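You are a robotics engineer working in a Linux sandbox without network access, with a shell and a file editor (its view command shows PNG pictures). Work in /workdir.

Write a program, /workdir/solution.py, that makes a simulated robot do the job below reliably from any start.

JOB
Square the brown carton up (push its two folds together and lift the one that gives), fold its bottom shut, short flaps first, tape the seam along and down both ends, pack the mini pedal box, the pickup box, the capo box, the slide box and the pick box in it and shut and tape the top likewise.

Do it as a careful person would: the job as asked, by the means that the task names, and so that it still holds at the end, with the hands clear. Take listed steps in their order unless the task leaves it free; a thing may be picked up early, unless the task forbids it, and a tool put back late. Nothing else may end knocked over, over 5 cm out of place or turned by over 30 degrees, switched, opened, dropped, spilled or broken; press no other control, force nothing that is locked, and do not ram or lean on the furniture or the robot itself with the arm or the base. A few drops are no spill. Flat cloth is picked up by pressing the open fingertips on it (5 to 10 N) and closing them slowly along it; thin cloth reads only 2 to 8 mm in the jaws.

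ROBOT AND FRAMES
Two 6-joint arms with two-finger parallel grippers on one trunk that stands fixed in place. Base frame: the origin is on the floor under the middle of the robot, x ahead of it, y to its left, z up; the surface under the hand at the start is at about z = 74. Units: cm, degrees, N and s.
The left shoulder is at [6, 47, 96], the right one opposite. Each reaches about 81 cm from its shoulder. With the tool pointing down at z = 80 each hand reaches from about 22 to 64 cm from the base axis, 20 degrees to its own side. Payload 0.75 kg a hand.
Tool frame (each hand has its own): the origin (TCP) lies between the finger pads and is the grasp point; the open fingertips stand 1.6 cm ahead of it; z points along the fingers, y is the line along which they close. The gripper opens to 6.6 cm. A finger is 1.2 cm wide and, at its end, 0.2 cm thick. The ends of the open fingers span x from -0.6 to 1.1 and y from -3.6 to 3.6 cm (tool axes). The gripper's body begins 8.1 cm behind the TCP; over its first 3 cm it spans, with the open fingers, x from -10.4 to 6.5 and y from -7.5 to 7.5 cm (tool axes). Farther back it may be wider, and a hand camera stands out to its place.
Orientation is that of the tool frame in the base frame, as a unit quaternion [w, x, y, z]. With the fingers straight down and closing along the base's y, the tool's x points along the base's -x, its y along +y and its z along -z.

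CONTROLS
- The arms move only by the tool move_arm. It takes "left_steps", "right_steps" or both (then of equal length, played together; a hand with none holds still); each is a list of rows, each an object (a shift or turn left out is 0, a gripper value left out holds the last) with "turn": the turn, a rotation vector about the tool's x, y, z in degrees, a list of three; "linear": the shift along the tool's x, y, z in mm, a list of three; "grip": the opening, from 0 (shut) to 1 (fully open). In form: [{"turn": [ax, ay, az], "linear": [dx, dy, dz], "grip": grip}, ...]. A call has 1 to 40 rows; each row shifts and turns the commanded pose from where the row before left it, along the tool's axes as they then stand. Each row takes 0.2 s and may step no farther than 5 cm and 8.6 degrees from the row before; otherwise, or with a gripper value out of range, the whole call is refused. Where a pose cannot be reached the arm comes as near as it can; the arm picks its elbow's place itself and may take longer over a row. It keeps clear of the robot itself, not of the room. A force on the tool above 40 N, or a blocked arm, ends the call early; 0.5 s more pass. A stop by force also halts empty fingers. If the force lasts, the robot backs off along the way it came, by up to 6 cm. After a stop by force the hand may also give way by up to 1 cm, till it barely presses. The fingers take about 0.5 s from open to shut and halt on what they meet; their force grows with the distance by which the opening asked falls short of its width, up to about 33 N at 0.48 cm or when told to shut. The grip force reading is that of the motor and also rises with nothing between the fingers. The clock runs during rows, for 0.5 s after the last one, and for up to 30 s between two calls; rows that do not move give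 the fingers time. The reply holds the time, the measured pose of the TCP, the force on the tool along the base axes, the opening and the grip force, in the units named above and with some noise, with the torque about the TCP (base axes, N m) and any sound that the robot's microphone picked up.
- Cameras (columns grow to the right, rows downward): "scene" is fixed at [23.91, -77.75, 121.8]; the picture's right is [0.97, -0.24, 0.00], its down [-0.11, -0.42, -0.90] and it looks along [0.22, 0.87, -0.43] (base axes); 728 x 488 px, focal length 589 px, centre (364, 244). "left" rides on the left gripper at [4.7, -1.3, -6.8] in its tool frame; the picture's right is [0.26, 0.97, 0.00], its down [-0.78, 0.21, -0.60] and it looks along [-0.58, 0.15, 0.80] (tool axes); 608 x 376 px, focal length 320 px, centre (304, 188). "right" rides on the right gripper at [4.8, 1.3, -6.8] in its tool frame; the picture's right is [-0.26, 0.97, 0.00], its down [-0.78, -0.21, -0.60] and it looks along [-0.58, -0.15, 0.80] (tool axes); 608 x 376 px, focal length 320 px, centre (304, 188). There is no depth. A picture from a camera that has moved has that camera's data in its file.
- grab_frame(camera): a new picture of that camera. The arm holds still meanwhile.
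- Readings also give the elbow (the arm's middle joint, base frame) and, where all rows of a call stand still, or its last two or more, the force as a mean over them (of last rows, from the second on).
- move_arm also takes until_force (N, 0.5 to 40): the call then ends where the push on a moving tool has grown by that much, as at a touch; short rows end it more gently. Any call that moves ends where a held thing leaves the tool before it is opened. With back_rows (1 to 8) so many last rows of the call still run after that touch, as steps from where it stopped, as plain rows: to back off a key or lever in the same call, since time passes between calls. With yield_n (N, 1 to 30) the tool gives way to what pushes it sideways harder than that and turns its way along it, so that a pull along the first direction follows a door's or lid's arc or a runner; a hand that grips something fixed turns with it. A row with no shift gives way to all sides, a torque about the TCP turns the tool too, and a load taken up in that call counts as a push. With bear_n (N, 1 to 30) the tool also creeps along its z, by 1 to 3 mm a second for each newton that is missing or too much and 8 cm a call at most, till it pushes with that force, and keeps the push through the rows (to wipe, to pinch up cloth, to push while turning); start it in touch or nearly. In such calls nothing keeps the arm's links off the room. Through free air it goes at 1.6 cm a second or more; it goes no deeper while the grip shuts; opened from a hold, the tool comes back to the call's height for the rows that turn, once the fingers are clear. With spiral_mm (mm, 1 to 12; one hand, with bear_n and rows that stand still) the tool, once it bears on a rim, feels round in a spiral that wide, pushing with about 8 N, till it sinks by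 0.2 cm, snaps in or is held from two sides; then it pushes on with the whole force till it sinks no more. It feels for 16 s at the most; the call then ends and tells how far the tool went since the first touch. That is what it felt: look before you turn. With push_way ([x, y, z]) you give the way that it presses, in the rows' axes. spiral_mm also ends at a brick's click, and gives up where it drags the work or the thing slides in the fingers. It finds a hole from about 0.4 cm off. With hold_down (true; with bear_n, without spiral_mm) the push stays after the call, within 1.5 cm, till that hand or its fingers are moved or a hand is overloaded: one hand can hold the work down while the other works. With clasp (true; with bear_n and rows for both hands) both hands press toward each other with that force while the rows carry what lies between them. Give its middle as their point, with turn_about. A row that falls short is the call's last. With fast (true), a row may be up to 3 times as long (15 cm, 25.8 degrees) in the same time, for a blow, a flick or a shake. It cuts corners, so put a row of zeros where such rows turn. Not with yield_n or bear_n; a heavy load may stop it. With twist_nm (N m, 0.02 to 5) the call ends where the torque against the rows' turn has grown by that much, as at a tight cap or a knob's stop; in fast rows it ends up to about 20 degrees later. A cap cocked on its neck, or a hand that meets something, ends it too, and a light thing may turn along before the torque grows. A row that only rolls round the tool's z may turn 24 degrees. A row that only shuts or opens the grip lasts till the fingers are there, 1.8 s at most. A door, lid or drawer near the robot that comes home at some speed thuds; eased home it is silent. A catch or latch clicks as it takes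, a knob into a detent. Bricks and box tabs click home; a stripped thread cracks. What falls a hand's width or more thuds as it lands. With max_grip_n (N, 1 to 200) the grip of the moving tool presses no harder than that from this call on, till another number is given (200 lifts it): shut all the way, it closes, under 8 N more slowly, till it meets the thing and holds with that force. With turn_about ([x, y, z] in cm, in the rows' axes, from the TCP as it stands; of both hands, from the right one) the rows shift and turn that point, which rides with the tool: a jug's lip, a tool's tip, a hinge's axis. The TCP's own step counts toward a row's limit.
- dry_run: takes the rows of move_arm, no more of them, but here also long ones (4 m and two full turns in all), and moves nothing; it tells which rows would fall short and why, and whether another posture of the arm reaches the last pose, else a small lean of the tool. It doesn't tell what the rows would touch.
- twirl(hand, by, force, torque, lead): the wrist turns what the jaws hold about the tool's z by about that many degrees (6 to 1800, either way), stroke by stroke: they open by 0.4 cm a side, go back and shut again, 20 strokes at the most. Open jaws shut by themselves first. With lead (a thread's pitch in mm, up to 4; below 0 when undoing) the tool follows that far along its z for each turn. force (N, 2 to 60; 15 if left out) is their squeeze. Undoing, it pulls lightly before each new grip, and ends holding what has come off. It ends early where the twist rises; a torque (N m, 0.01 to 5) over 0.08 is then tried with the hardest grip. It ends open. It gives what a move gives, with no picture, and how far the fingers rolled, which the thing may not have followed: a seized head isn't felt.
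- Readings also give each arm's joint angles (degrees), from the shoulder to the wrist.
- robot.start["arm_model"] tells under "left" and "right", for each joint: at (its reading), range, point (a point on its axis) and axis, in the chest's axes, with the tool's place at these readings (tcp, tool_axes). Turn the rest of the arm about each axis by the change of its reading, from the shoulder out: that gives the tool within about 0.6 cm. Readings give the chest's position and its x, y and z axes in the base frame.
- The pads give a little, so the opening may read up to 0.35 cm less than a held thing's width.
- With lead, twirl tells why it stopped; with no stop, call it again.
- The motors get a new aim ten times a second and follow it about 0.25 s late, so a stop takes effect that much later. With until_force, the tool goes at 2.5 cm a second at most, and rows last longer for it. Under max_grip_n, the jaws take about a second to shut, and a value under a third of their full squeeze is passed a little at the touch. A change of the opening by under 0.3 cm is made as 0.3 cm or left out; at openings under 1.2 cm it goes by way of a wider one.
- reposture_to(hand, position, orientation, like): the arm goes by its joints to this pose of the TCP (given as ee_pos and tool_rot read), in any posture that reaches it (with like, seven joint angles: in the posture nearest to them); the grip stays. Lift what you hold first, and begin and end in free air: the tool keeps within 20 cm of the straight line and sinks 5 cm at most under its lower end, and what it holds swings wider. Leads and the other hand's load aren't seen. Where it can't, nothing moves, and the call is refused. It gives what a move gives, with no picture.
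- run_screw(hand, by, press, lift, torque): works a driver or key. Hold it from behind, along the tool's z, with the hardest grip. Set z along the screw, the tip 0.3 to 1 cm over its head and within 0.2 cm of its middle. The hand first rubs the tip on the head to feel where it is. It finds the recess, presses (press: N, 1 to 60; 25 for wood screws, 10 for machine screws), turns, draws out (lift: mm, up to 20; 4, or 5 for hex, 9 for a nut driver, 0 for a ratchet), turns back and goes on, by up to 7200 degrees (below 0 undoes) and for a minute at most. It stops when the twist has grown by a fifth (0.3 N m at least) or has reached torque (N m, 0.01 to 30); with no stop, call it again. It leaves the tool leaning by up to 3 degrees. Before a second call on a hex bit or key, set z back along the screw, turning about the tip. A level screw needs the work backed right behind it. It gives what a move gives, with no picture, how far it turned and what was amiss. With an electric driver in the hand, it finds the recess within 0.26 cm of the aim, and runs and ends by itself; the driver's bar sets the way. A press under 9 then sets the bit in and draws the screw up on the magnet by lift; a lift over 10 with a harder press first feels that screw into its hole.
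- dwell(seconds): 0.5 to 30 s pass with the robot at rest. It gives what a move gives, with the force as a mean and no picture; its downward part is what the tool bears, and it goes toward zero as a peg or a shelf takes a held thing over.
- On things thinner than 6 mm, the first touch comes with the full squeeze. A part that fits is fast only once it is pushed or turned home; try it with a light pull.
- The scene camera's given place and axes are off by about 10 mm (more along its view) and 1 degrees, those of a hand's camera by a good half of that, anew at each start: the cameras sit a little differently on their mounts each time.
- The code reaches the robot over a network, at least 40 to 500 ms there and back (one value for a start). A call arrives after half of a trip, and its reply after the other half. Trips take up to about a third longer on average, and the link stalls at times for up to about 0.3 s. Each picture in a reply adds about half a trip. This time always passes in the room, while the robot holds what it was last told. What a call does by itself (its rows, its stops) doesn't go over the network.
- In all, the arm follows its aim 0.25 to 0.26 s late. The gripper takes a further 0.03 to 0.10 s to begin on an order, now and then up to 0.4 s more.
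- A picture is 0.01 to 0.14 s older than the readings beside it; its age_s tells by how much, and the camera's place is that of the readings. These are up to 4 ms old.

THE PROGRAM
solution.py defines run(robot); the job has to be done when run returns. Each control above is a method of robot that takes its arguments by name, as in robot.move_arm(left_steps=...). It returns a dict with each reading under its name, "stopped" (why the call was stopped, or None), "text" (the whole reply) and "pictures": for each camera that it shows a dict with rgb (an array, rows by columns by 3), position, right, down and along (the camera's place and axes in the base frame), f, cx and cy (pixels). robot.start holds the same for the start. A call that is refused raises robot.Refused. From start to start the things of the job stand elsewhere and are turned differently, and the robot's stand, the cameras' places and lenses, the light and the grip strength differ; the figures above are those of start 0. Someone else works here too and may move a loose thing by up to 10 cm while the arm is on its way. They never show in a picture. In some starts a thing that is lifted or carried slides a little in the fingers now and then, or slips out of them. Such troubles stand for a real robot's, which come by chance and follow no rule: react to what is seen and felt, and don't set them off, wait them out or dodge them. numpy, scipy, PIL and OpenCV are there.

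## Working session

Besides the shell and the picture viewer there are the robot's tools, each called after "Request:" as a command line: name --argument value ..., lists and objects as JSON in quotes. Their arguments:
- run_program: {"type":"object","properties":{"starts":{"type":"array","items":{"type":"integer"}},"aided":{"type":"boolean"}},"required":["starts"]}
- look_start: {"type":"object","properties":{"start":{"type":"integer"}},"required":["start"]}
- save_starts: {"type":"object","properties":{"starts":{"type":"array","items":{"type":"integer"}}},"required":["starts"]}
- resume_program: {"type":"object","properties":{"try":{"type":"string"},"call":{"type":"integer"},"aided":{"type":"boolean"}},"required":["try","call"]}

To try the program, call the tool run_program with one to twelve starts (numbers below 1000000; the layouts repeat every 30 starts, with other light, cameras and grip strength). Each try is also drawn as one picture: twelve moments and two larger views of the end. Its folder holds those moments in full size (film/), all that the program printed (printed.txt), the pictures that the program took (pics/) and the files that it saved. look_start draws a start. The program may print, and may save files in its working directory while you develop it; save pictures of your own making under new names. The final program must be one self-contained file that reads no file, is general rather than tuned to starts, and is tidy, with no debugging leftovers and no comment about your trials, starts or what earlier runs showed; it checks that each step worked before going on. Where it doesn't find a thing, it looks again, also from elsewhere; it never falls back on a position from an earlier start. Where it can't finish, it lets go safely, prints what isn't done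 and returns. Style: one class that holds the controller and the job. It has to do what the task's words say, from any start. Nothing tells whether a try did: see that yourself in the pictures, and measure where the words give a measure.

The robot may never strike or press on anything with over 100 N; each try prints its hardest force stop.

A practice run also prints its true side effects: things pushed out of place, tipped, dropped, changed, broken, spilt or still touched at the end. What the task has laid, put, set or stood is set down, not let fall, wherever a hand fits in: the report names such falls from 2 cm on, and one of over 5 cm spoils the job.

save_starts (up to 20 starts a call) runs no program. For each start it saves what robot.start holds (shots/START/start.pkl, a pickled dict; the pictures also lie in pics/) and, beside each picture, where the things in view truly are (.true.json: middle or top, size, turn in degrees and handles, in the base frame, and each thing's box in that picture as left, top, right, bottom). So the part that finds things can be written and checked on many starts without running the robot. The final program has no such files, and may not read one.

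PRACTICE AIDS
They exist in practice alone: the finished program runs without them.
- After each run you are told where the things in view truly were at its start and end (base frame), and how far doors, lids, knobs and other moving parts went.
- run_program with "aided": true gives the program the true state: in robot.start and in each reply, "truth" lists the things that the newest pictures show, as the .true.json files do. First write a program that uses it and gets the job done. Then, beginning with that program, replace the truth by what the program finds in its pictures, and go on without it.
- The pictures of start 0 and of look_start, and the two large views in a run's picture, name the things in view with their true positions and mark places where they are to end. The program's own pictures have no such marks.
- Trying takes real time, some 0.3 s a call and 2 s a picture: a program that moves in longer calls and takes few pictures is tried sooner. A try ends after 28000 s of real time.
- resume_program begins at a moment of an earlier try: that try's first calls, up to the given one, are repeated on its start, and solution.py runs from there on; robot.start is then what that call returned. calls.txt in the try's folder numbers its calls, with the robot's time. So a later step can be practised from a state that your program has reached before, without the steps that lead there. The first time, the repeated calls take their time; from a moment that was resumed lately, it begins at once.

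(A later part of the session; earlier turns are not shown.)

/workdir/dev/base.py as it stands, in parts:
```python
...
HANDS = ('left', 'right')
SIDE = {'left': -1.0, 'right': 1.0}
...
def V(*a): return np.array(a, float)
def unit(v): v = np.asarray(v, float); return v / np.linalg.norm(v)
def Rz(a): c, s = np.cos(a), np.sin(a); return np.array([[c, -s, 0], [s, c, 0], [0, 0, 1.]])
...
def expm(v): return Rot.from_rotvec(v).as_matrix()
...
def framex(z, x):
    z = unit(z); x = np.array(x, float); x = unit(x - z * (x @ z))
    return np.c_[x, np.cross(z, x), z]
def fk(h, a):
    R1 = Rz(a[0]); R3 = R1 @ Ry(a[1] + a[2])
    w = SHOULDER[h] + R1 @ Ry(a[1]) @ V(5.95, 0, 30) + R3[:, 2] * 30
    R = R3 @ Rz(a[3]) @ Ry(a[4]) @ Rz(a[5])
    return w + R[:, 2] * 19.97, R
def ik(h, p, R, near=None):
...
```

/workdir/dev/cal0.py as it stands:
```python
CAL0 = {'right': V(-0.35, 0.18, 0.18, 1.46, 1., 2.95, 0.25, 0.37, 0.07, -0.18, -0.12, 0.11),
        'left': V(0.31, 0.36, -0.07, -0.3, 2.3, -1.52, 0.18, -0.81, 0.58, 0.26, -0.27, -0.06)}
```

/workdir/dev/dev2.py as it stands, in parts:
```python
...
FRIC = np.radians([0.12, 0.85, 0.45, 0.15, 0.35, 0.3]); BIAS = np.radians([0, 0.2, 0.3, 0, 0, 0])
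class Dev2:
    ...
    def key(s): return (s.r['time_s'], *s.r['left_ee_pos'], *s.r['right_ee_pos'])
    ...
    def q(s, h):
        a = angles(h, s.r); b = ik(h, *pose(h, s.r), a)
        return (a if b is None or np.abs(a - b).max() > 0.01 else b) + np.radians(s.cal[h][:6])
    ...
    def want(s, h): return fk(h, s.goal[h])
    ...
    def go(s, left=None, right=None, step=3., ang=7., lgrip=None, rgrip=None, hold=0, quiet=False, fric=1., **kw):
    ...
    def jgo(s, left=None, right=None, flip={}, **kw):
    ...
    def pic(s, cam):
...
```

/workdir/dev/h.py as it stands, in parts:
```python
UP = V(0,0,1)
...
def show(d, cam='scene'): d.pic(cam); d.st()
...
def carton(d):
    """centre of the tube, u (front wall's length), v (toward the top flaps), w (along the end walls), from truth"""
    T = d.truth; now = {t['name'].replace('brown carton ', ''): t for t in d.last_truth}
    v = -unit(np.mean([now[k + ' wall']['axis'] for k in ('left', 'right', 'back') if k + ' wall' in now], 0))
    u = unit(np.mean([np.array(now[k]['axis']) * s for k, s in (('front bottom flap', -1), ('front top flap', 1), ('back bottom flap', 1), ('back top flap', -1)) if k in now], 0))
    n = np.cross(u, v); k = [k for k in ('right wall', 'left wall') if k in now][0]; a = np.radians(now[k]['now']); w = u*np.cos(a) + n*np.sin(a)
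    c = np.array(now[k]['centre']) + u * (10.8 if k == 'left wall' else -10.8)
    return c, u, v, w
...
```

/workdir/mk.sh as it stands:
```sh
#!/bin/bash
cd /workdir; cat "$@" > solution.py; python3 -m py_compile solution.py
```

```bash
cd /workdir; cat dev/base.py dev/dev2.py dev/h.py
```

```text
import numpy as np, json, pickle, time, os
import cv2
from scipy.spatial.transform import Rotation as Rot
np.set_printoptions(precision=2, suppress=True, linewidth=200)
HANDS = ('left', 'right')
SIDE = {'left': -1.0, 'right': 1.0}
SHOULDER = {'left': np.array([6., 47., 96.]), 'right': np.array([6., -47., 96.])}
LIM = np.radians([[-175, 175], [-104, 70], [2, 178], [-175, 175], [-105, 126], [-175, 175]])
def V(*a): return np.array(a, float)
def unit(v): v = np.asarray(v, float); return v / np.linalg.norm(v)
def Rz(a): c, s = np.cos(a), np.sin(a); return np.array([[c, -s, 0], [s, c, 0], [0, 0, 1.]])
def Ry(a): c, s = np.cos(a), np.sin(a); return np.array([[c, 0, s], [0, 1., 0], [-s, 0, c]])
def Rx(a): c, s = np.cos(a), np.sin(a); return np.array([[1., 0, 0], [0, c, -s], [0, s, c]])
def expm(v): return Rot.from_rotvec(v).as_matrix()
def logm(R): return Rot.from_matrix(R).as_rotvec()
def Rq(q): return Rot.from_quat([q[1], q[2], q[3], q[0]]).as_matrix()
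def frame(z, y):
    z = unit(z); y = np.array(y, float); y = unit(y - z * (y @ z))
    return np.c_[np.cross(y, z), y, z]
def framex(z, x):
    z = unit(z); x = np.array(x, float); x = unit(x - z * (x @ z))
    return np.c_[x, np.cross(z, x), z]
def fk(h, a):
    R1 = Rz(a[0]); R3 = R1 @ Ry(a[1] + a[2])
    w = SHOULDER[h] + R1 @ Ry(a[1]) @ V(5.95, 0, 30) + R3[:, 2] * 30
    R = R3 @ Rz(a[3]) @ Ry(a[4]) @ Rz(a[5])
    return w + R[:, 2] * 19.97, R
def ik(h, p, R, near=None):
    w = p - R[:, 2] * 19.97 - SHOULDER[h]
    a0 = np.arctan2(w[1], w[0]); r = np.hypot(w[0], w[1]); d = np.hypot(r, w[2])
    L1 = np.hypot(5.95, 30); off = np.arctan2(5.95, 30)
    c = (d * d - L1 * L1 - 900) / (60 * L1)
    if abs(c) > 1: return None
    e = np.arccos(c)
    a1 = np.arctan2(r, w[2]) - np.arctan2(30 * np.sin(e), L1 + 30 * np.cos(e)) - off
    a2 = e + off
    M = (Rz(a0) @ Ry(a1 + a2)).T @ R
    sols = []
    for s in (1, -1):
        sols.append(V(a0, a1, a2, np.arctan2(s * M[1, 2], s * M[0, 2]), s * np.arccos(np.clip(M[2, 2], -1, 1)), np.arctan2(s * M[2, 1], -s * M[2, 0])))
    if near is None: return sols[0]
    for s in sols: s[[3, 5]] += np.round((near[[3, 5]] - s[[3, 5]]) / (2 * np.pi)) * 2 * np.pi
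    return min(sols, key=lambda s: np.abs(s - near).sum())
def jac(h, a):
    R1 = Rz(a[0]); R2 = R1 @ Ry(a[1]); R3 = R1 @ Ry(a[1] + a[2]); R4 = R3 @ Rz(a[3]); R5 = R4 @ Ry(a[4])
    S = SHOULDER[h]; E = S + R2 @ V(5.95, 0, 30); W = E + R3[:, 2] * 30; T = W + R5[:, 2] * 19.97
    ax = [V(0, 0, 1), R1[:, 1], R1[:, 1], R3[:, 2], R4[:, 1], R5[:, 2]]; pt = [S, S, E, W, W, W]
    return np.array([np.r_[np.cross(x, T - p), x] for x, p in zip(ax, pt)]).T
def angles(h, r):
    q = np.radians(np.array(r[h + '_joint angles'])[[0, 1, 3, 4, 5, 6]]); s = SIDE[h]
    return q * V(s, 1, 1, s, 1, s)
def pose(h, r): return np.array(r[h + '_ee_pos'], float), Rq(r[h + '_tool_rot'])

class Dev:
    def __init__(s, robot, cmd=None):
        s.robot = robot; s.r = robot.start; s.log = []
        s.cmd = cmd or {h: pose(h, s.r) for h in HANDS}
        s.truth = {}
        s.note(s.r)
    def note(s, o):
        for t in o.get('truth', []): s.truth[t['name'].replace('brown carton ', '')] = t
    def save(s):
        pickle.dump(s.log, open('log.pkl', 'wb'))
    def rows(s, h, way, n):
        p0, R0 = s.cmd[h]; rows = []
        for (p, R), k in zip(way, n):
            rv = logm(R0.T @ R); Rc = R0
            for i in range(k):
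                rows.append({'linear': [float(x) for x in Rc.T @ (p - p0) / k * 10], 'turn': [float(x) for x in np.degrees(rv / k)]})
                Rc = Rc @ expm(rv / k)
            p0, R0 = p, R
        return rows
    def go(s, left=None, right=None, step=3., ang=7., lgrip=None, rgrip=None, hold=0, quiet=False, **kw):
        ways = {h: (w if isinstance(w, list) else [w]) for h, w in (('left', left), ('right', right)) if w is not None}
        grips = {'left': lgrip, 'right': rgrip}
        m = max([len(w) for w in ways.values()] + [1])
        for h in HANDS:
            if grips[h] is not None and h not in ways: ways[h] = [s.cmd[h]] * m
        ways = {h: [(np.array(p, float), R) for p, R in w] for h, w in ways.items()}
        n = np.ones(m, int)
        for h, w in ways.items():
            p0, R0 = s.cmd[h]
            for i, (p, R) in enumerate(w):
                n[i] = max(n[i], np.ceil(np.linalg.norm(p - p0) / step - 1e-6), np.ceil(np.degrees(np.linalg.norm(logm(R0.T @ R))) / ang - 1e-6)); p0, R0 = p, R
        rows = {h: s.rows(h, w, n) + [{} for _ in range(hold)] for h, w in ways.items()}
        for h in rows:
            if grips[h] is not None: rows[h][0]['grip'] = float(grips[h])
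        N = sum(n) + hold
        for i in range(0, N, 40):
            o = s.robot.move_arm(**{h + '_steps': r[i:i + 40] for h, r in rows.items()}, **kw)
            if o['stopped']: break
        for h, w in ways.items(): s.cmd[h] = w[-1]
        s.r = o; s.note(o)
        if o['stopped']:
            print('STOPPED', o['stopped'])
            for h in ways: s.cmd[h] = pose(h, o)
        s.log.append({'kind': 'move', 'cmd': dict(s.cmd), 'r': {k: v for k, v in o.items() if k != 'pictures'}})
        if not quiet:
            for h in ways:
                p, R = pose(h, o); pc, Rc = ways[h][-1]
                print(f"{o['time_s']:.1f} {h[0]} cmd", pc, 'err', p - pc, 'rot', np.degrees(logm(R @ Rc.T)).round(1), 'F', o[h + '_wrist_force'], 'w', o[h + '_grip_width'], 'q', np.degrees(angles(h, o)).round(0).astype(int))
        known = ('time_s', 'left', 'right', 'chest')
        ex = [l for l in o['text'].split('\n') if not l.startswith(known)]
        if ex: print('   ', ex)
        return o
    def pic(s, cam):
        o = s.robot.grab_frame(camera=cam); s.note(o)
        s.log.append({'kind': 'pic', 'cam': cam, 'pic': o['pictures'][cam], 'cmd': dict(s.cmd), 'truth': o.get('truth'), 'r': {k: v for k, v in s.r.items() if k != 'pictures'}})
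        return o['pictures'][cam]
CAM = {'left': (V(4.7, -1.3, -6.8), np.c_[V(.26, .97, 0), V(-.78, .21, -.6), V(-.58, .15, .8)]),
       'right': (V(4.8, 1.3, -6.8), np.c_[V(-.26, .97, 0), V(-.78, -.21, -.6), V(-.58, -.15, .8)])}
def look_pose(h, eye, at, right):
    z = unit(np.array(at, float) - eye); Rc = framex(z, right)
    u, _, vt = np.linalg.svd(CAM[h][1]); R = Rc @ (u @ vt).T
    return np.array(eye, float) - R @ CAM[h][0], R
import glob
def camR(p):
    u,_,vt=np.linalg.svd(np.c_[p['right'],p['down'],p['along']]); return u@vt
FRIC = np.radians([0.12, 0.85, 0.45, 0.15, 0.35, 0.3]); BIAS = np.radians([0, 0.2, 0.3, 0, 0, 0])
class Dev2:
    """goal[h]: true joint angles wanted; qc[h]: commanded joint angles"""
    def __init__(s, robot, cal):
        s.robot = robot; s.r = robot.start; s.log = []; s.cal = cal; s.truth = {}; s.states = {}; s.ncall = 0; s.mem = {}
        s.goal = {h: s.q(h) for h in HANDS}; s.cmd = {h: pose(h, s.r) for h in HANDS}
        s.dir = {h: np.zeros(6) for h in HANDS}; s.trim = {h: np.zeros(6) for h in HANDS}
        if s.r.get('time_s', 1) > 0:
            for f in sorted(glob.glob('/workdir/runs/*/states.pkl'))[::-1]:
                st = pickle.load(open(f, 'rb'))
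                k = [k for k in st if abs(k[0] - s.key()[0]) < 0.25 and np.abs(np.array(k[1:]) - s.key()[1:]).max() < 0.15]
                if k:
                    s.goal, s.cmd, s.dir, s.trim, s.mem, s.ncall = st[k[-1]]; print('resumed from', f, s.ncall); break
            else: print('NO STATE FOUND')
        else:
            for h in HANDS:
                a = angles(h, s.r); m = np.array(s.r[h + '_tool_rot']); s.cmd[h] = (s.cmd[h][0], np.diag([-1., 1, -1]))
        s.note(s.r)
    def key(s): return (s.r['time_s'], *s.r['left_ee_pos'], *s.r['right_ee_pos'])
    def note(s, o):
        if o.get('truth'): s.last_truth = o['truth']
        for t in o.get('truth', []): s.truth[t['name'].replace('brown carton ', '')] = t
    def save(s):
        pickle.dump(s.log, open('log.pkl', 'wb')); pickle.dump(s.states, open('states.pkl', 'wb'))
    def q(s, h):
        a = angles(h, s.r); b = ik(h, *pose(h, s.r), a)
        return (a if b is None or np.abs(a - b).max() > 0.01 else b) + np.radians(s.cal[h][:6])
    def at(s, h): return fk(h, s.q(h))
    def want(s, h): return fk(h, s.goal[h])
    def call(s, name, **kw):
        o = getattr(s.robot, name)(**kw); s.ncall += 1; s.note(o)
        if 'time_s' in o: s.r = o
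        return o
    def go(s, left=None, right=None, step=3., ang=7., lgrip=None, rgrip=None, hold=0, quiet=False, fric=1., **kw):
        import copy
        ways = {h: (w if isinstance(w, list) else [w]) for h, w in (('left', left), ('right', right)) if w is not None}
        grips = {'left': lgrip, 'right': rgrip}
        m = max([len(w) for w in ways.values()] + [1])
        for h in HANDS:
            if grips[h] is not None and h not in ways: ways[h] = [s.want(h)] * m
        ways = {h: [(np.array(p, float), R) for p, R in w] for h, w in ways.items()}
        n = np.ones(m, int)
        for h, w in ways.items():
            p0, R0 = s.want(h)
            for i, (p, R) in enumerate(w):
                n[i] = max(n[i], np.ceil(np.linalg.norm(p - p0) / step - 1e-6), np.ceil(np.degrees(np.linalg.norm(logm(R0.T @ R))) / ang - 1e-6)); p0, R0 = p, R
        rows = {}; hist = {}
        for h, w in ways.items():
            p0, R0 = s.want(h); a0 = s.goal[h]; pc, Rc = s.cmd[h]; rows[h] = []; hist[h] = []; dr = s.dir[h]
            for (p, R), k in zip(w, n):
                rv = logm(R0.T @ R)
                for i in range(1, k + 1):
                    a = ik(h, p0 + (p - p0) * i / k, R0 @ expm(rv * i / k), a0)
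                    if a is None or (a < LIM[:, 0]).any() or (a > LIM[:, 1]).any():
                        raise RuntimeError(f'unreachable {h} {p} {None if a is None else np.degrees(a)}')
                    dr = np.clip(dr + (a - a0) / np.radians(0.15), -1, 1); a0 = a
                    pn, Rn = fk(h, a - np.radians(s.cal[h][:6]) + fric * dr * FRIC - BIAS + s.trim[h])
                    d = Rc.T @ (pn - pc); t = logm(Rc.T @ Rn)
                    d *= min(1, 4.95 / (np.linalg.norm(d) + 1e-9)); t *= min(1, np.radians(8.5) / (np.linalg.norm(t) + 1e-9))
                    rows[h].append({'linear': [float(x) for x in d * 10], 'turn': [float(x) for x in np.degrees(t)]})
                    pc, Rc = pc + Rc @ d, Rc @ expm(t); hist[h].append((a, (pc, Rc), dr))
                p0, R0 = p, R
            rows[h] += [{} for _ in range(hold)]
            if grips[h] is not None: rows[h][0]['grip'] = float(grips[h])
        N = sum(n) + hold
        for i in range(0, N, 40):
            o = s.call('move_arm', **{h + '_steps': r[i:i + 40] for h, r in rows.items()}, **kw)
            if o['stopped']: break
        for h in ways: s.goal[h], s.cmd[h], s.dir[h] = hist[h][-1]
        if o['stopped']:
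            import re
            k = i + int(re.search(r'row (\d+)', o['stopped']).group(1)); print('STOPPED', o['stopped'][:70])
            for h in HANDS: s.cmd[h] = pose(h, o)
            for h in ways: s.goal[h], _, s.dir[h] = hist[h][min(k, len(hist[h])) - 1]
            if 'left the tool' in o['stopped'] and k < len(hist[h]):
                return s.go(**{h: [fk(h, x[0]) for x in hist[h][k:]] for h in ways}, step=step, ang=ang, quiet=quiet, **kw)
            if 'left the tool' not in o['stopped']:
                for h in ways: s.goal[h] = s.q(h); s.dir[h] = np.zeros(6)
        s.states[s.key()] = copy.deepcopy((s.goal, s.cmd, s.dir, s.trim, s.mem, s.ncall))
        s.log.append({'kind': 'move', 'cmd': dict(s.cmd), 'goal': dict(s.goal), 'dir': dict(s.dir), 'r': {k: v for k, v in o.items() if k != 'pictures'}})
        if not quiet:
            for h in ways:
                p, R = s.at(h); pc, Rc = ways[h][-1]
                print(f"#{s.ncall} {h[0]}", pc.round(1), 'err', (p - pc).round(1), 'rot', np.degrees(logm(R @ Rc.T)).round(1), 'F', np.round(o[h + '_wrist_force']).astype(int), 'w', o[h + '_grip_width'], 'q', np.degrees(angles(h, o)).round(0).astype(int))
        ex = [l for l in o['text'].split('\n') if not l.startswith(('time_s', 'left_', 'right_', 'chest', 'left joints allow', 'right joints allow', 'stops so far', 'stopped in'))]
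        if ex: print('   ', ex)
        if 'out of reach' in o['text']: raise RuntimeError('fell short')
        return o
    def jgo(s, left=None, right=None, flip={}, **kw):
        W = {h: w for h, w in (('left', left), ('right', right)) if w is not None}; A = {}
        for h, (p, R) in W.items():
            a = ik(h, np.array(p, float), R)
            if a is None: raise RuntimeError('unreachable ' + h)
            b = a + V(0, 0, 0, np.pi, -2 * a[4], np.pi); b[[3, 5]] = (b[[3, 5]] + np.pi) % (2 * np.pi) - np.pi
            ok = [x for x in (a, b) if (x > LIM[:, 0]).all() and (x < LIM[:, 1]).all()]
            A[h] = (b if flip[h] else a) if h in flip else min(ok, key=lambda x: np.abs(x - s.goal[h]).sum())
        for h in A:
            if A[h][4] * s.goal[h][4] < 0: s.repost(h, A[h])
        n = int(max(np.abs(A[h] - s.goal[h]).max() for h in A) / np.radians(5)) + 2
        return s.go(**{h: [fk(h, s.goal[h] + (A[h] - s.goal[h]) * i / n) for i in range(1, n + 1)] for h in A}, **kw)
    def repost(s, h, a):
        dr = np.clip((a - s.goal[h]) / np.radians(.15), -1, 1); b = a - np.radians(s.cal[h][:6]) + dr * FRIC - BIAS; p, R = fk(h, b); x, y, z, w = Rot.from_matrix(R).as_quat()
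        like = np.insert(np.degrees(b) * V(SIDE[h], 1, 1, SIDE[h], 1, SIDE[h]), 2, 0)
        o = s.call('reposture_to', hand=h, position=p.tolist(), orientation=[float(w), float(x), float(y), float(z)], like=like.tolist())
        s.goal[h], s.cmd[h], s.dir[h] = a, pose(h, o), dr; print('   repost', h, np.degrees(s.q(h) - a).round(1), o['stopped'], [l for l in o['text'].split('\n') if not l.startswith(('time', 'left_', 'right_', 'chest', 'left joints', 'right joints'))])
    def rel(s, dl=None, dr=None, **kw):
        return s.go(**{h: (s.want(h)[0] + x, s.want(h)[1]) for h, x in (('left', dl), ('right', dr)) if x is not None}, **kw)
    def joints(s, h, p, R, near=None, **kw):
        a = ik(h, np.array(p, float), R, s.goal[h] if near is None else near); a0 = s.goal[h]
        n = int(np.ceil(np.abs(a - a0).max() / np.radians(5))) + 1
        return s.go(**{h: [fk(h, a0 + (a - a0) * i / n) for i in range(1, n + 1)]}, **kw)
    def pic(s, cam):
        o = s.call('grab_frame', camera=cam); pic = o['pictures'][cam]; C, R = pic['position'], camR(pic)
        if cam != 'scene':
            p, Rt = pose(cam, s.r); y = s.cal[cam]; cp = Rt.T @ (C - p); cR = Rt.T @ R; p, Rt = s.at(cam)
            C, R = p + Rt @ (cp + y[6:9]), Rt @ expm(np.radians(y[9:12])) @ cR
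        from PIL import Image
        Image.fromarray(pic['rgb']).save(f'p{s.ncall:03d}{cam[0]}.png')
        s.log.append({'kind': 'pic', 'n': s.ncall, 'cam': cam, 'pic': pic, 'C': C, 'R': R, 'at': {h: s.at(h) for h in HANDS}, 'truth': o.get('truth'), 'r': {k: v for k, v in s.r.items() if k != 'pictures'}})
        return pic
    def st(s):
        T = s.truth; c = T.get('brown carton', {})
        print('   carton', c.get('centre'), 'yaw', c.get('yaw'), 'tilt', c.get('tilt'), 'walls', [T.get(k + ' wall', {}).get('now') for k in ('right', 'back', 'left')],
              'bot', [T.get(k + ' bottom flap', {}).get('now') for k in ('left', 'right', 'front', 'back')], 'top', [T.get(k + ' top flap', {}).get('now') for k in ('left', 'right', 'front', 'back')])
def run(robot):
    d = Dev2(robot, CAL0)
    try: exp(d)
    except Exception:
        import traceback; print(traceback.format_exc()[-700:])
    d.save()
UP = V(0,0,1)
def tipped(p, R): return (np.array(p,float) - R @ V(0.25,0,1.6), R)
def lean(dirn, deg):
    a = np.radians(deg); z = unit(dirn)*np.sin(a) - UP*np.cos(a)
    return framex(z, -unit(dirn)*np.cos(a) - UP*np.sin(a))
def show(d, cam='scene'): d.pic(cam); d.st()
def gun_of(d):
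    t = d.truth['red tape gun']; return t['centre'], t['yaw'], t['tilt'], t.get('handles')
ROLLER = V(14,-5.05,0)
def grip_in_gun(x=-5.5, phi=25, z=-0.2):
    a = np.radians(phi)
    return V(x,-1.6,z), framex(V(np.sin(a),0,-np.cos(a)), V(-np.cos(a),0,-np.sin(a)))
def gun_frame(t, elev):
    """t: travel direction; elev: handle's angle above the travel direction"""
    a = np.radians(elev); gx = -(unit(t)*np.cos(a) + UP*np.sin(a)); gz = np.cross(UP, unit(t))
    return np.c_[gx, np.cross(gz, gx), gz]
def hand_for(roller, G, grip): return (roller + G @ (grip[0] - ROLLER), G @ grip[1])
def inhand(d):
    """grip (p,R of the tool in the gun frame) from truth, assuming the closing axis is the gun's y"""
    t = d.truth['red tape gun']; c = np.array(t['centre']); hd = np.array(t['handles'][0]); p, R = d.at('right')
    w = R.T @ (c - hd)      # gun (9.4,1.6,0) in tool axes
    gy = V(0, np.sign(w[1]), 0); gx = unit(V(w[0], 0, w[2])); G = R @ np.c_[gx, gy, np.cross(gx, gy)]
    g = (G.T @ (p - c), G.T @ R)
    print('   inhand', g[0].round(1), 'phi', np.degrees(np.arctan2(g[1][0,2], -g[1][2,2])).round(1), 'wy', w[1].round(1), 'roller', (c + G @ ROLLER).round(1))
    return g
def extra(d):
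    print('   ', [(k, {a: b for a, b in t.items() if a not in ('name', 'box')}) for k, t in d.truth.items() if 'tape' in k and 'gun' not in k])
def carton(d):
    """centre of the tube, u (front wall's length), v (toward the top flaps), w (along the end walls), from truth"""
    T = d.truth; now = {t['name'].replace('brown carton ', ''): t for t in d.last_truth}
    v = -unit(np.mean([now[k + ' wall']['axis'] for k in ('left', 'right', 'back') if k + ' wall' in now], 0))
    u = unit(np.mean([np.array(now[k]['axis']) * s for k, s in (('front bottom flap', -1), ('front top flap', 1), ('back bottom flap', 1), ('back top flap', -1)) if k in now], 0))
    n = np.cross(u, v); k = [k for k in ('right wall', 'left wall') if k in now][0]; a = np.radians(now[k]['now']); w = u*np.cos(a) + n*np.sin(a)
    c = np.array(now[k]['centre']) + u * (10.8 if k == 'left wall' else -10.8)
    return c, u, v, w
def clasp_hands(c, M, gap, tau=(32, 32), th=90, off=1.5, psi=45):
    """M=[u, f, up] at the start of a quarter turn; the side toward -f comes up"""
    u, f, n = M.T; a = np.radians(th); w = u*np.cos(a) + n*np.sin(a); e = u*np.sin(a) - n*np.cos(a); out = {}
    m = w*np.cos(np.radians(psi)) - f*np.sin(np.radians(psi))
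    for h, t in zip(HANDS, np.radians(tau)):
        s = SIDE[h]; z = -s*e*np.cos(t) - m*np.sin(t); R = framex(z, -m)
        out[h] = (c + w*off + s*u*11 + s*e*(.38 + gap) - R @ V(.25 - .6*np.tanh(t*8), 0, 1.6), R)
    return out
def branch(h, poses):
    best = None
    for flip in (False, True):
        a = ik(h, *poses[0])
        if a is None: raise RuntimeError(f'unreachable {h} start')
        if flip: a = a + V(0, 0, 0, np.pi, -2 * a[4], np.pi); a[[3, 5]] = (a[[3, 5]] + np.pi) % (2 * np.pi) - np.pi
        m = 9
        for p, R in poses:
            a = ik(h, p, R, a)
            if a is None: raise RuntimeError(f'unreachable {h} {p}')
            m = min(m, (a - LIM[:, 0]).min(), (LIM[:, 1] - a).min())
        m = min(m, 0.3) - 0.01 * flip
        if best is None or m > best[0]: best = (m, flip)
    return best[1]
def quarter(d, c, M, th, W, yaw, sq=-1.):
    u = M[:,0]; dy = np.radians(yaw) - np.arctan2(u[1], u[0]); t0 = V(32 - (90-th)*.7, 32 + (90-th)*.7)
    def at(f): return clasp_hands(c + UP*4*(1-f) + (W + UP*2 - c)*f + UP*3*np.sin(np.pi*f), Rz(dy*f) @ expm(-u*np.pi/2*f) @ M, sq, t0*(1-f), th + (90-th)*min(1, 2*f))
    way = [at(f) for f in np.linspace(0,1,17)]; H = clasp_hands(c + UP*12, M, 7, t0, th)
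    d.jgo(**H, flip={h: branch(h, [H[h]] + [x[h] for x in way]) for h in HANDS}, lgrip=1, rgrip=1)
    d.go(**clasp_hands(c, M, 2, t0, th), step=1.5, quiet=True); d.go(**clasp_hands(c, M, sq, t0, th), step=.7); show(d)
    d.go(**way[0], step=1, quiet=True)
    d.go(**{h: [x[h] for x in way[1:]] for h in HANDS}); show(d)
    Me = Rz(dy) @ expm(-u*np.pi/2) @ M
    d.go(**clasp_hands(W, Me, sq, (0,0)), step=.7); show(d)
    d.go(**clasp_hands(W, Me, 4, (0,0)), step=1, quiet=True); show(d); print(carton(d))
def cradle(O, u, th, lam, g, press=0.):
    t, l = np.radians(th), np.radians(lam)
    K = O + u*(11 + 16*np.cos(t)) + UP*(.35 + 16*np.sin(t) - press); e = u*np.cos(t) + UP*np.sin(t); n = u*np.sin(t) - UP*np.cos(t)
    z = -u*np.sin(l) - UP*np.cos(l); y = -u*np.cos(l) + UP*np.sin(l)
    drop = g*np.sin(l) - .38
    if lam < 90 - th: tip = K + n*.38 + z*(drop - .38*np.cos(t))/np.cos(l)
    else: tip = K + n*.38 - e*(drop - .38*np.cos(t))/np.sin(t)
    return tipped(tip + y*g/2, frame(z, y))
def stop_pose(O, u, s, z, ln):
    RL = lean(u, ln); low = RL @ V(.85, 0, 1.6); fr = RL @ V(-.35, 0, 1.6)
    return O + u*(s - fr@u) + UP*(z - low[2]), RL
```

```bash
cd /workdir; cat dev/e12.py dev/e13.py dev/e14.py dev/e15.py; ls runs | tail -5; ls runs/024*/; cat runs/022*/calls.txt | tail -30
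```

```text
def exp(d):
    def walls(): d.pic('scene'); T = d.truth; return T['brown carton']['tilt'], T['right wall']['now'], T['brown carton']['centre']
    d.pic('scene'); c = d.truth['brown carton']; G = Rz(np.radians(c['yaw'])); u, v = G[:,0], G[:,1]; O = V(*c['centre'][:2], 74) - v*1
    def L(s, z, ln):
        RL = lean(u, ln); low = RL @ V(.85, 0, 1.6); fr = RL @ V(-.35, 0, 1.6)
        return O + u*(s - fr@u) + UP*(z - low[2]), RL
    g = 3.5
    def Rr(s, z, lam):
        l = np.radians(lam); R = frame(-u*np.sin(l) - UP*np.cos(l), -u*np.cos(l) + UP*np.sin(l)); return O + u*s + UP*z - R @ V(.25, -g/2, 1.6), R
    def rep(t):
        e = [(d.at(h)[0] - d.want(h)[0]) @ u for h in HANDS]
        print('  ', t, np.round(e, 1), 'z', (d.at('right')[0] - d.want('right')[0])[2].round(2), 'F', [round(np.array(d.r[h + '_wrist_force']) @ u) for h in HANDS], d.r['right_wrist_force'][2], walls())
    d.jgo(left=L(-11.8, 8, 22), right=Rr(27.8, 8, 8.5), lgrip=.7, rgrip=g/6.6, quiet=True)
    d.go(left=L(-11.8, -.2, 22), right=Rr(27.8, -.1, 8.5), step=1.5, quiet=True); rep('down')
    d.go(left=L(-10.8, -.2, 22), right=Rr(26.0, -.1, 8.5), step=.5, quiet=True); rep('squeeze')
    d.go(right=Rr(25.6, 2.5, 8.5), step=.5, quiet=True); rep('lift')
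    for ll in (28, 34, 40):
        d.go(left=L(-10.8, -.2, ll), ang=3, quiet=True); rep(ll)
    d.go(right=Rr(24.6, 2.5, 8.5), step=.5, quiet=True); rep('more')
    for ll in (34, 28, 22):
        d.go(left=L(-10.8, -.2, ll), ang=3, quiet=True); rep(ll)
def exp(d):
    def walls(): d.pic('scene'); T = d.truth; return T['brown carton']['tilt'], T['right wall']['now'], T['brown carton']['centre'], T['brown carton']['yaw']
    G = Rz(np.radians(-98)); u, v = G[:,0], G[:,1]; O = V(43.8,-6.6, 74) - v*1
    def L(s, z, ln):
        RL = lean(u, ln); low = RL @ V(.85, 0, 1.6); fr = RL @ V(-.35, 0, 1.6)
        return O + u*(s - fr@u) + UP*(z - low[2]), RL
    g = 3.5
    def Rr(s, z, lam):
        l = np.radians(lam); R = frame(-u*np.sin(l) - UP*np.cos(l), -u*np.cos(l) + UP*np.sin(l)); return O + u*s + UP*z - R @ V(.25, -g/2, 1.6), R
    def arc(th, out=0):
        t = np.radians(th); b = np.interp(th, [10,30,50,135], [1.4,.7,.5,.5]) - out
        return Rr(11 + 16*np.cos(t) - b*max(0, np.cos(t)), .15 + 16*np.sin(t) - b*(np.sin(t) if th < 90 else 1), 10)
    def stop(th):
        t = np.radians(th); r = np.interp(th, [45,75], [0,2.5])
        return L(-11 + r*np.cos(t) - .4*r/2.5, -.1 + r*np.sin(t), np.interp(th, [30,45,80], [34,36,50]))
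    def to(a0, a1, out=0, both=False):
        B = np.linspace(a0,a1,int(abs(a1-a0)/4)+2)[1:]
        d.go(right=[arc(b, out) for b in B], left=[stop(b) for b in B] if both else None, step=1.5); print(walls())
    to(10,30,both=True); to(30,60,both=True); to(60,88,both=True)
    d.rel(dl=-u*5+UP*3, quiet=True, step=1); d.rel(dl=-u*12+UP*10, quiet=True); print(walls())
    to(88,115); to(115,138); to(138,85)
    d.rel(dr=u*4+UP*2, quiet=True, step=1); d.rel(dr=u*4+UP*4, quiet=True); print(walls())
    c, u, v, w = carton(d); u = unit(V(u[0],u[1],0)); M = np.c_[u, np.cross(UP, u), UP]
    if d.truth['right wall']['now'] > 60: quarter(d, c + (w@u)*1.5*u, M, V(39,-10,74+13.1), -60)
def exp(d):
    def walls(): d.pic('scene'); T = d.truth; return T['brown carton']['tilt'], T['right wall']['now'], T['brown carton']['centre'], T['brown carton']['yaw']
    G = Rz(np.radians(-97)); u, v = G[:,0], G[:,1]; O = V(44.2,-2.6, 74); g = 5.5
    lam = lambda th: np.interp(th, [20,50,90,135], [32,40,42,24]); pr = lambda th: np.interp(th, [20,70,80,110,135], [0,0,.5,.5,.3])
    p, R = cradle(O, u, 20, 32, g)
    d.jgo(left=stop_pose(O, u, -12, 8, 38), right=(p - R[:,2]*9, R), rgrip=g/6.6, quiet=True)
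    d.go(left=stop_pose(O, u, -11.2, 0, 38), right=(p, R), step=1.5); print(walls())
    def to(a0, a1, k=1):
        d.go(right=[cradle(O, u, b, lam(b), g, pr(b)*k) for b in np.linspace(a0,a1,int(abs(a1-a0)/4)+2)[1:]], step=1.5); print(walls())
    to(20,55); to(55,81)
    d.rel(dl=-u*3+UP*.5, quiet=True, step=1); print(walls()); d.rel(dl=-u*3+UP*8, quiet=True); d.rel(dl=-u*10+UP*6, quiet=True); print(walls())
    to(81,115); to(115,138); to(138,80,0)
    d.rel(dr=u*3+UP*3, quiet=True, step=1); d.rel(dr=u*4+UP*4, quiet=True); print(walls())
    c, u, v, w = carton(d); u = unit(V(u[0],u[1],0)); M = np.c_[u, np.cross(UP, u), UP]
    if d.truth['right wall']['now'] > 60: quarter(d, c + (w@u)*1.5*u, M, V(39,-10,74+13.1), -60)
def exp(d):
    d.pic('scene')
    c, u, v, w = carton(d); u = unit(V(u[0],u[1],0)); M = np.c_[u, np.cross(UP, u), UP]
    quarter(d, c, M, d.truth['right wall']['now'], V(38,-12,74+13.1), -80)
020_start0
021_start0
022_start0
023_start0
024_start0
calls.txt
film
film.png
log.pkl
p055s.png
p061s.png
p064s.png
p066s.png
p068s.png
pics
printed.txt
solution.py
states.pkl
27 33.0 s move_arm
28 33.1 s grab_frame
29 35.2 s move_arm
30 35.4 s grab_frame
31 39.1 s move_arm
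32 39.2 s grab_frame
33 41.2 s move_arm
34 42.2 s move_arm
35 45.3 s move_arm
36 47.1 s move_arm
37 47.3 s grab_frame
38 50.0 s move_arm
39 50.2 s grab_frame
40 53.0 s move_arm
41 53.1 s grab_frame
42 55.3 s move_arm
43 55.4 s grab_frame
44 56.9 s move_arm
45 58.4 s move_arm
46 58.5 s grab_frame
47 61.3 s move_arm
48 61.4 s grab_frame
49 63.5 s move_arm
50 63.7 s grab_frame
51 67.6 s move_arm
52 67.8 s grab_frame
53 69.7 s move_arm
54 70.9 s move_arm
55 71.1 s grab_frame
56 74.7 s move_arm
```

View /workdir/start0/pics/000_scene.png

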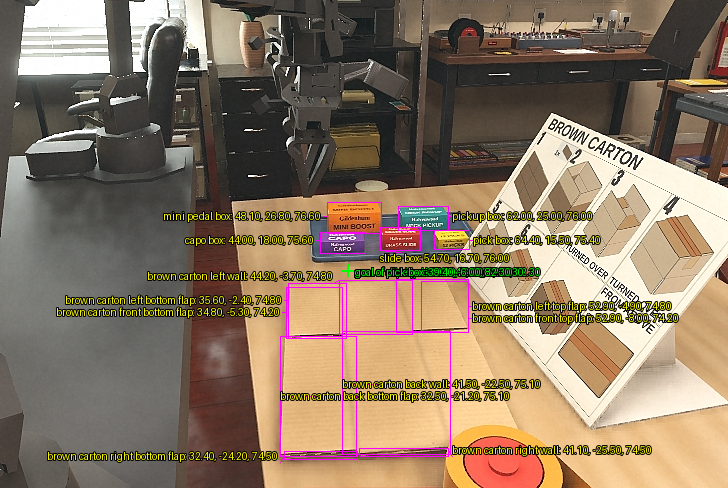

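View /workdir/runs/024_start0/film.png

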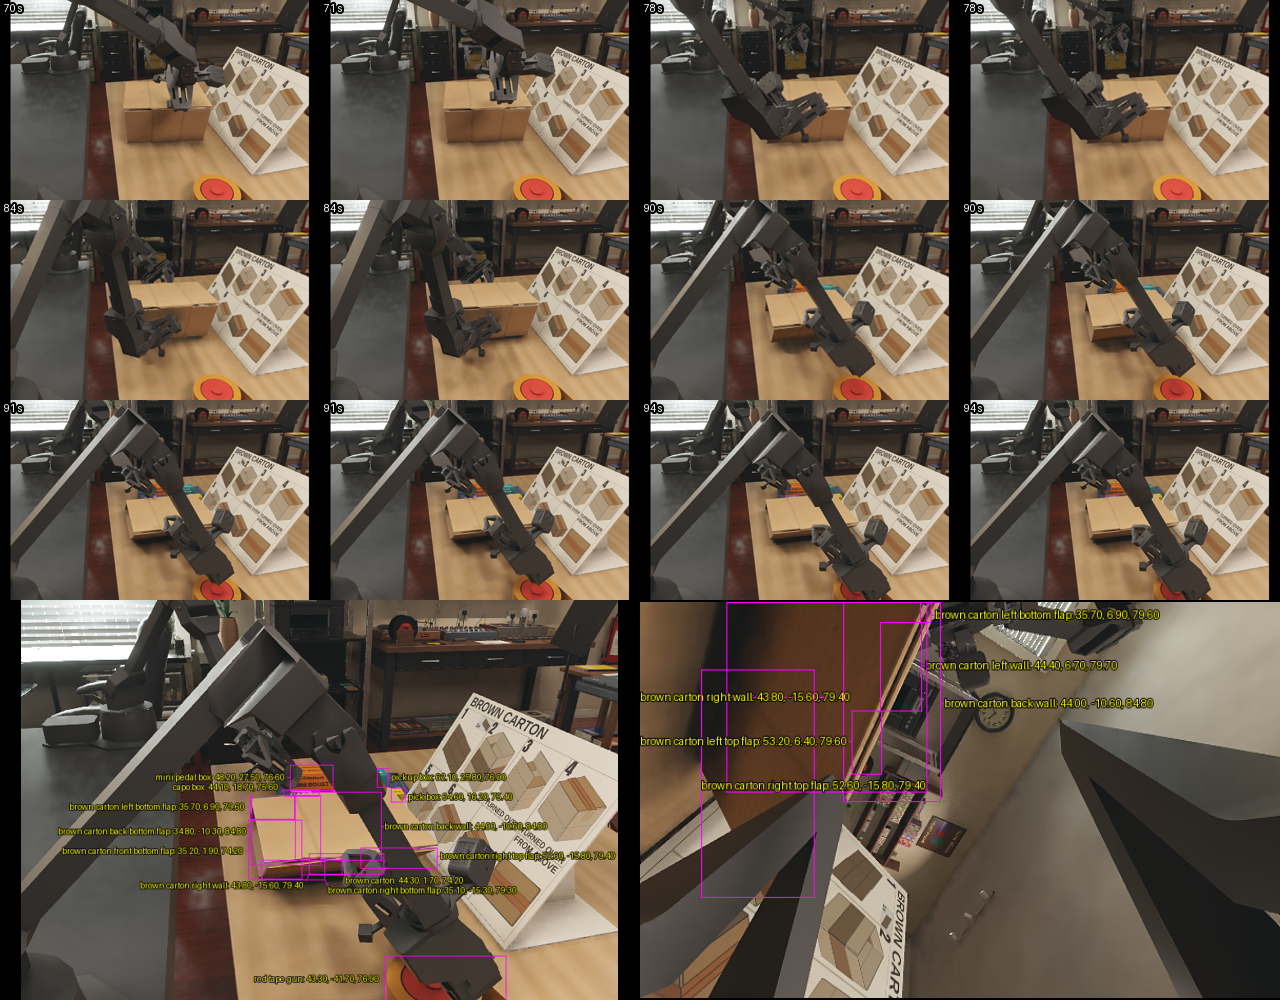

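```bash
cd /workdir; ls tmp; cat shots/0/*.true.json 2>/dev/null | head -c 5000; ls shots/0; ls runs
```

```text
a1.py
a2.py
a3.py
a4.py
a5.py
a6.py
k1.py
lib.py
rect.py
s.png
sheet.py
v.py
pics
start.pkl
003_start20
004_start0
005_start0
006_start0
007_start0
008_start0
009_start0
010_start0
011_start0
012_start0
013_start0
014_start0
015_start0
016_start0
017_start0
018_start0
019_start0
020_start0
021_start0
022_start0
023_start0
024_start0
```

```bash
cd /workdir; python -c "
import json,glob
f=sorted(glob.glob('shots/0/pics/*scene*.true.json'))[0]
d=json.load(open(f))
L=d if isinstance(d,list) else d.get('things',d)
for t in L: print({k:v for k,v in t.items() if k!='box'})
"; python -c "
import cv2,numpy as np
im=cv2.imread('/workdir/shots/0/pics/'+[f for f in __import__('os').listdir('/workdir/shots/0/pics') if f.endswith('scene.png')][0])
src=np.float32([[550,112],[728,183],[592,428],[445,272]]);dst=np.float32([[0,0],[760,0],[900,700],[0,700]])
cv2.imwrite('/workdir/tmp/s.png',cv2.resize(im[100:440,430:728],None,fx=3,fy=3,interpolation=cv2.INTER_CUBIC))
"
```

```text
{'name': 'brown carton', 'centre': [43.8, -6.6, 74.2], 'size': [22.0, 10.1, 0.4], 'yaw': -98.0, 'tilt': 0, 'foot_top_z': [74.0, 74.3]}
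{'name': 'mini pedal box', 'centre': [48.1, 26.8, 76.6], 'size': [10.2, 5.2, 4.4], 'yaw': -7.0, 'tilt': 0, 'foot_top_z': [74.4, 78.8]}
{'name': 'brown carton inside', 'top': [39.4, -6.0, 82.3], 'size': [20.8, 14.8], 'yaw': -98.0}
{'name': 'pickup box', 'centre': [62.0, 25.0, 76.0], 'size': [9.2, 4.6, 3.2], 'yaw': -7.0, 'tilt': 0, 'foot_top_z': [74.4, 77.6]}
{'name': 'capo box', 'centre': [44.0, 18.0, 75.6], 'size': [8.0, 3.8, 2.4], 'yaw': -9.0, 'tilt': 0, 'foot_top_z': [74.4, 76.8]}
{'name': 'slide box', 'centre': [54.7, 16.7, 76.0], 'size': [7.0, 3.2, 3.2], 'yaw': -9.0, 'tilt': 0, 'foot_top_z': [74.4, 77.6]}
{'name': 'pick box', 'centre': [64.4, 15.5, 75.4], 'size': [5.8, 3.6, 2.0], 'yaw': -6.0, 'tilt': 0, 'foot_top_z': [74.4, 76.4]}
{'name': 'brown carton front bottom flap', 'centre': [34.8, -5.3, 74.2], 'handles': [[32.1, -1.4, 74.2]], 'moves': 'turns', 'axis': [0.14, 0.99, 0.0], 'pivot': [38.8, -5.9, 74.2], 'now': 0.0, 'shut_open': [90.0, 0.0]}
{'name': 'brown carton left bottom flap', 'centre': [35.6, -2.4, 74.8], 'handles': [[32.0, -4.5, 74.9]], 'moves': 'turns', 'axis': [-0.14, -0.99, 0.03], 'pivot': [39.6, -3.0, 74.8], 'now': 0.0, 'shut_open': [90.0, 0.0]}
{'name': 'brown carton back bottom flap', 'centre': [32.5, -21.2, 75.1], 'handles': [[28.8, -24.2, 75.1]], 'moves': 'turns', 'axis': [-0.14, -0.99, 0.0], 'pivot': [36.5, -21.8, 75.1], 'now': 0.0, 'shut_open': [90.0, 0.0]}
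{'name': 'brown carton left wall', 'centre': [44.2, -3.7, 74.8], 'moves': 'turns', 'axis': [-0.99, 0.14, 0.0], 'pivot': [43.1, -11.6, 74.9], 'now': 2.0, 'shut_open': [90.0, 0.0]}
{'name': 'brown carton back wall', 'centre': [41.5, -22.5, 75.1], 'moves': 'turns', 'axis': [-0.99, 0.14, 0.0], 'pivot': [40.0, -33.4, 74.9], 'now': 178.0, 'shut_open': [90.0, 0.0]}
{'name': 'brown carton right bottom flap', 'centre': [32.4, -24.2, 74.5], 'handles': [[29.6, -21.2, 74.4]], 'moves': 'turns', 'axis': [0.14, 0.99, -0.03], 'pivot': [36.5, -24.8, 74.5], 'now': -0.0, 'shut_open': [90.0, 0.0]}
{'name': 'brown carton right wall', 'centre': [41.1, -25.5, 74.5], 'moves': 'turns', 'axis': [-0.99, 0.14, 0.0], 'pivot': [42.2, -17.5, 74.3], 'now': 2.0, 'shut_open': [90.0, 0.0]}
{'name': 'brown carton left top flap', 'centre': [52.9, -4.9, 74.8], 'handles': [[56.1, -5.4, 74.8]], 'moves': 'turns', 'axis': [0.14, 0.99, -0.03], 'pivot': [48.9, -4.3, 74.8], 'now': 0.0, 'shut_open': [90.0, 0.0]}
{'name': 'brown carton front top flap', 'centre': [52.9, -8.0, 74.2], 'handles': [[56.0, -8.4, 74.2]], 'moves': 'turns', 'axis': [-0.14, -0.99, 0.0], 'pivot': [48.8, -7.4, 74.2], 'now': 0.0, 'shut_open': [90.0, 0.0]}
```

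View /workdir/tmp/s.png

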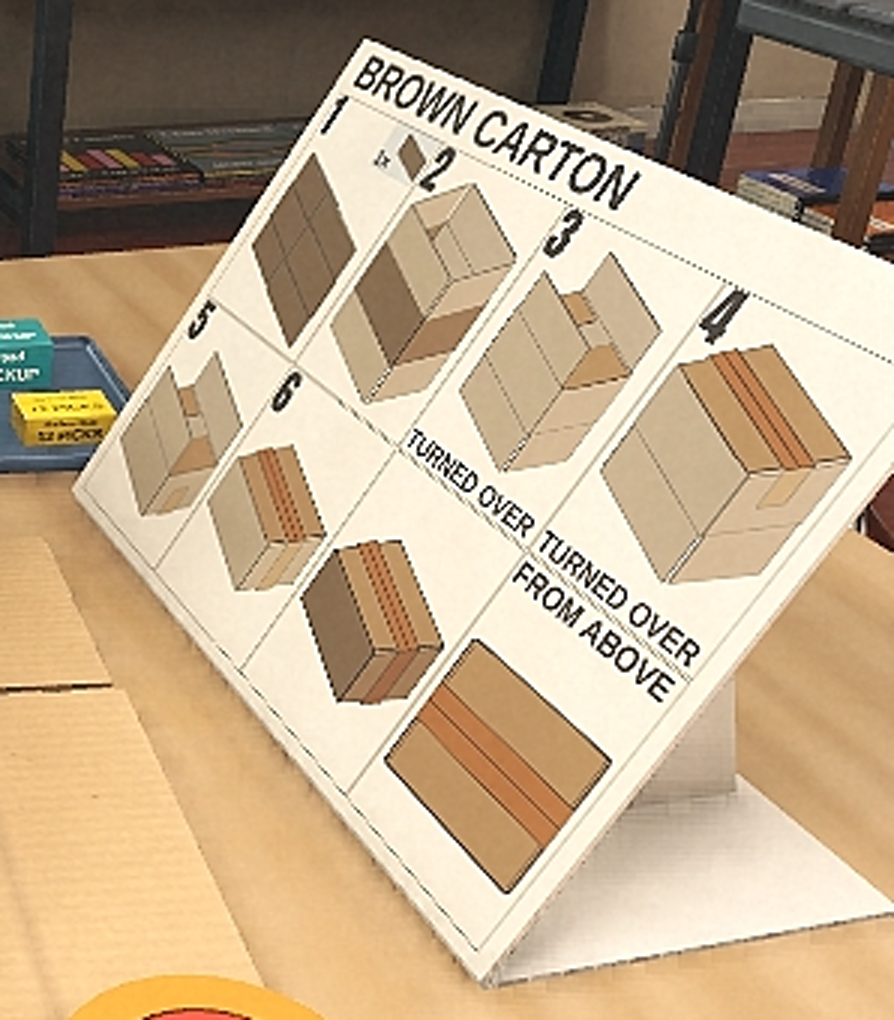

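```bash
cd /workdir; python - <<'E'
s=open('dev/dev2.py').read()
s=s.replace("hold=0, quiet=False, fric=1., **kw):","hold=0, quiet=False, fric=1., sync=False, **kw):")
s=s.replace("""        s.states[s.key()] = copy""","""        if sync and not o['stopped']:
            for h in ways: s.cmd[h] = fk(h, s.q(h) - np.radians(s.cal[h][:6]) + fric * s.dir[h] * FRIC - BIAS)
        s.states[s.key()] = copy""")
s=s.replace("""for i in range(1, n + 1)] for h in A}, **kw)""","""for i in range(1, n + 1)] for h in A}, sync=True, **kw)""")
s=s.replace("""    def rel(s,""","""    def fix(s, *hands, **kw):
        return s.go(**{h: s.want(h) for h in hands}, sync=True, **kw)
    def rel(s,""")
open('dev/dev2.py','w').write(s)
E
cat > dev/e16.py <<'E'
def exp(d):
    d.pic('scene')
    c, u, v, w = carton(d); u = unit(V(u[0],u[1],0)); v = np.cross(UP, u)
    H0 = c + w*8.2 - v*5.05
    def hand(H, al, yaw=0, depth=2.5):
        Q = Rz(np.radians(yaw)) @ expm(-u*np.radians(al))
        R = Q @ framex(v, -u)
        return H - R[:,2]*depth, R
    for sgn in (1,-1):
        print([None if (a:=ik('right', p, R @ Rz(np.pi*(sgn<0)))) is None else np.degrees(a).round() for p,R in (hand(H0,0), hand(H0+UP*10,60), hand(H0+UP*8+v*8,115))])
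    p, R = hand(H0, 0)
    d.jgo(right=(p - v*9 + UP*10, R), rgrip=.7)
    d.go(right=(p - v*9, R), sync=True)
    d.go(right=(p, R), step=1.5, sync=True)
    d.go(rgrip=0, hold=4); show(d)
    He = V(48,-10,74+18.1)
    def at(f, over): return hand(H0 + (He + UP*6 - H0)*f + UP*7*np.sin(np.pi*f), (90+over)*f, 9*f)
    d.go(right=[at(f, 25) for f in np.linspace(0,.5,9)[1:]], step=1.5); show(d)
    d.go(right=[at(f, 25) for f in np.linspace(.5,1,9)[1:]], step=1.5); show(d)
    d.go(right=hand(He + UP*2, 110, 9), step=1); show(d)
    d.go(right=hand(He + UP*.2, 95, 9), step=1); show(d)
    d.go(rgrip=.6, hold=3); d.rel(dr=UP*10); show(d)
E
./mk.sh dev/base.py dev/cal0.py dev/dev2.py dev/h.py dev/e16.py
cat > tmp/t.py <<'E'
exec(open('/workdir/dev/base.py').read()); exec(open('/workdir/dev/h.py').read())
G=Rz(np.radians(-99));u,v=G[:,0],G[:,1]; H0=V(44.2,-2.4,74+15.6)+u*5.2-v*5.05
def hand(H, al, yaw=0, depth=2.5, psi=0, sg=1):
    Q = Rz(np.radians(yaw)) @ expm(-u*np.radians(al))
    R = Q @ Rz(np.radians(psi)) @ framex(v, -u*sg)
    return H - R[:,2]*depth, R
He = V(48,-10,74+18.1)
for h in HANDS:
  for sg in (1,-1):
    for psi in (0,25*SIDE[h]):
      print(h,sg,psi,[None if (a:=ik(h,*hand(H0 + (He + UP*6 - H0)*f + UP*7*np.sin(np.pi*f), 115*f, 9*f,psi=psi,sg=sg))) is None else np.degrees(a).round().astype(int).tolist() for f in (0,.33,.66,1)])
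E
python tmp/t.py
```

```text
left 1 0 [[-79, 55, 74, 103, 74, -41], [-71, 47, 43, 49, 71, 16], None, None]
left 1 -25.0 [[-72, 44, 98, 136, 61, -65], [-65, 29, 78, 50, 31, 9], None, None]
left -1 0 [[-79, 55, 74, 103, 74, 139], [-71, 47, 43, 49, 71, -164], None, None]
left -1 -25.0 [[-72, 44, 98, 136, 61, 115], [-65, 29, 78, 50, 31, -171], None, None]
right 1 0 [[77, 46, 94, -93, 87, -130], [66, 21, 88, -56, 65, -175], [49, 33, 47, -11, 91, 141], None]
right 1 25.0 [[72, 36, 118, -121, 76, -112], [59, 8, 110, -70, 30, -164], [41, 16, 78, 10, 59, 128], None]
right -1 0 [[77, 46, 94, -93, 87, 50], [66, 21, 88, -56, 65, 5], [49, 33, 47, -11, 91, -39], None]
right -1 25.0 [[72, 36, 118, -121, 76, 68], [59, 8, 110, -70, 30, 16], [41, 16, 78, 10, 59, -52], None]
```

```bash
cd /workdir; cat > dev/e16.py <<'E'
def exp(d):
    d.pic('scene')
    c, u, v, w = carton(d); u = unit(V(u[0],u[1],0)); v = np.cross(UP, u)
    H0 = c + w*8.2 - v*5.05
    def hand(H, al, yaw=0, depth=2.5, psi=30):
        Q = Rz(np.radians(yaw)) @ expm(-u*np.radians(al))
        return H - Q @ v*depth, Q @ Rz(np.radians(psi)) @ framex(v, u)
    p, R = hand(H0, 0)
    d.jgo(right=(p - v*8 + UP*10, R), rgrip=.7, flip={'right': False})
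    d.go(right=(p - v*8, R), sync=True)
    d.go(right=(p, R), step=1.5, sync=True)
    d.go(rgrip=0, hold=4); show(d)
    He = V(46,-12,74+18.1)
    def at(f, over): return hand(H0 + (He + UP*5 - H0)*f + UP*7*np.sin(np.pi*f), (90+over)*f, 9*f)
    d.go(right=[at(f, 20) for f in np.linspace(0,.5,9)[1:]], step=1.5); show(d)
    d.go(right=[at(f, 20) for f in np.linspace(.5,1,9)[1:]], step=1.5); show(d)
    d.go(right=hand(He + UP*2, 110, 9), step=1); show(d)
    d.go(right=hand(He + UP*.2, 95, 9), step=1); show(d)
    d.go(rgrip=.6, hold=3); d.rel(dr=-d.want('right')[1][:,2]*10); show(d)
E
./mk.sh dev/base.py dev/cal0.py dev/dev2.py dev/h.py dev/e16.py
cat >> tmp/t.py <<'E'
He = V(46,-12,74+18.1)
print([None if (a:=ik('right',*hand(H0 + (He + UP*5 - H0)*f + UP*7*np.sin(np.pi*f), 110*f, 9*f,psi=30,sg=-1))) is None else np.degrees(a).round().astype(int).tolist() for f in (0,.2,.4,.6,.8,1)])
E
python tmp/t.py | tail -1
```

```text
[[70, 35, 121, -128, 75, 72], [64, 13, 122, -116, 42, 60], [54, 4, 112, -52, 21, -2], [43, 7, 96, 8, 40, -54], [34, 18, 78, 25, 66, -62], [27, 36, 57, 35, 90, -59]]
```

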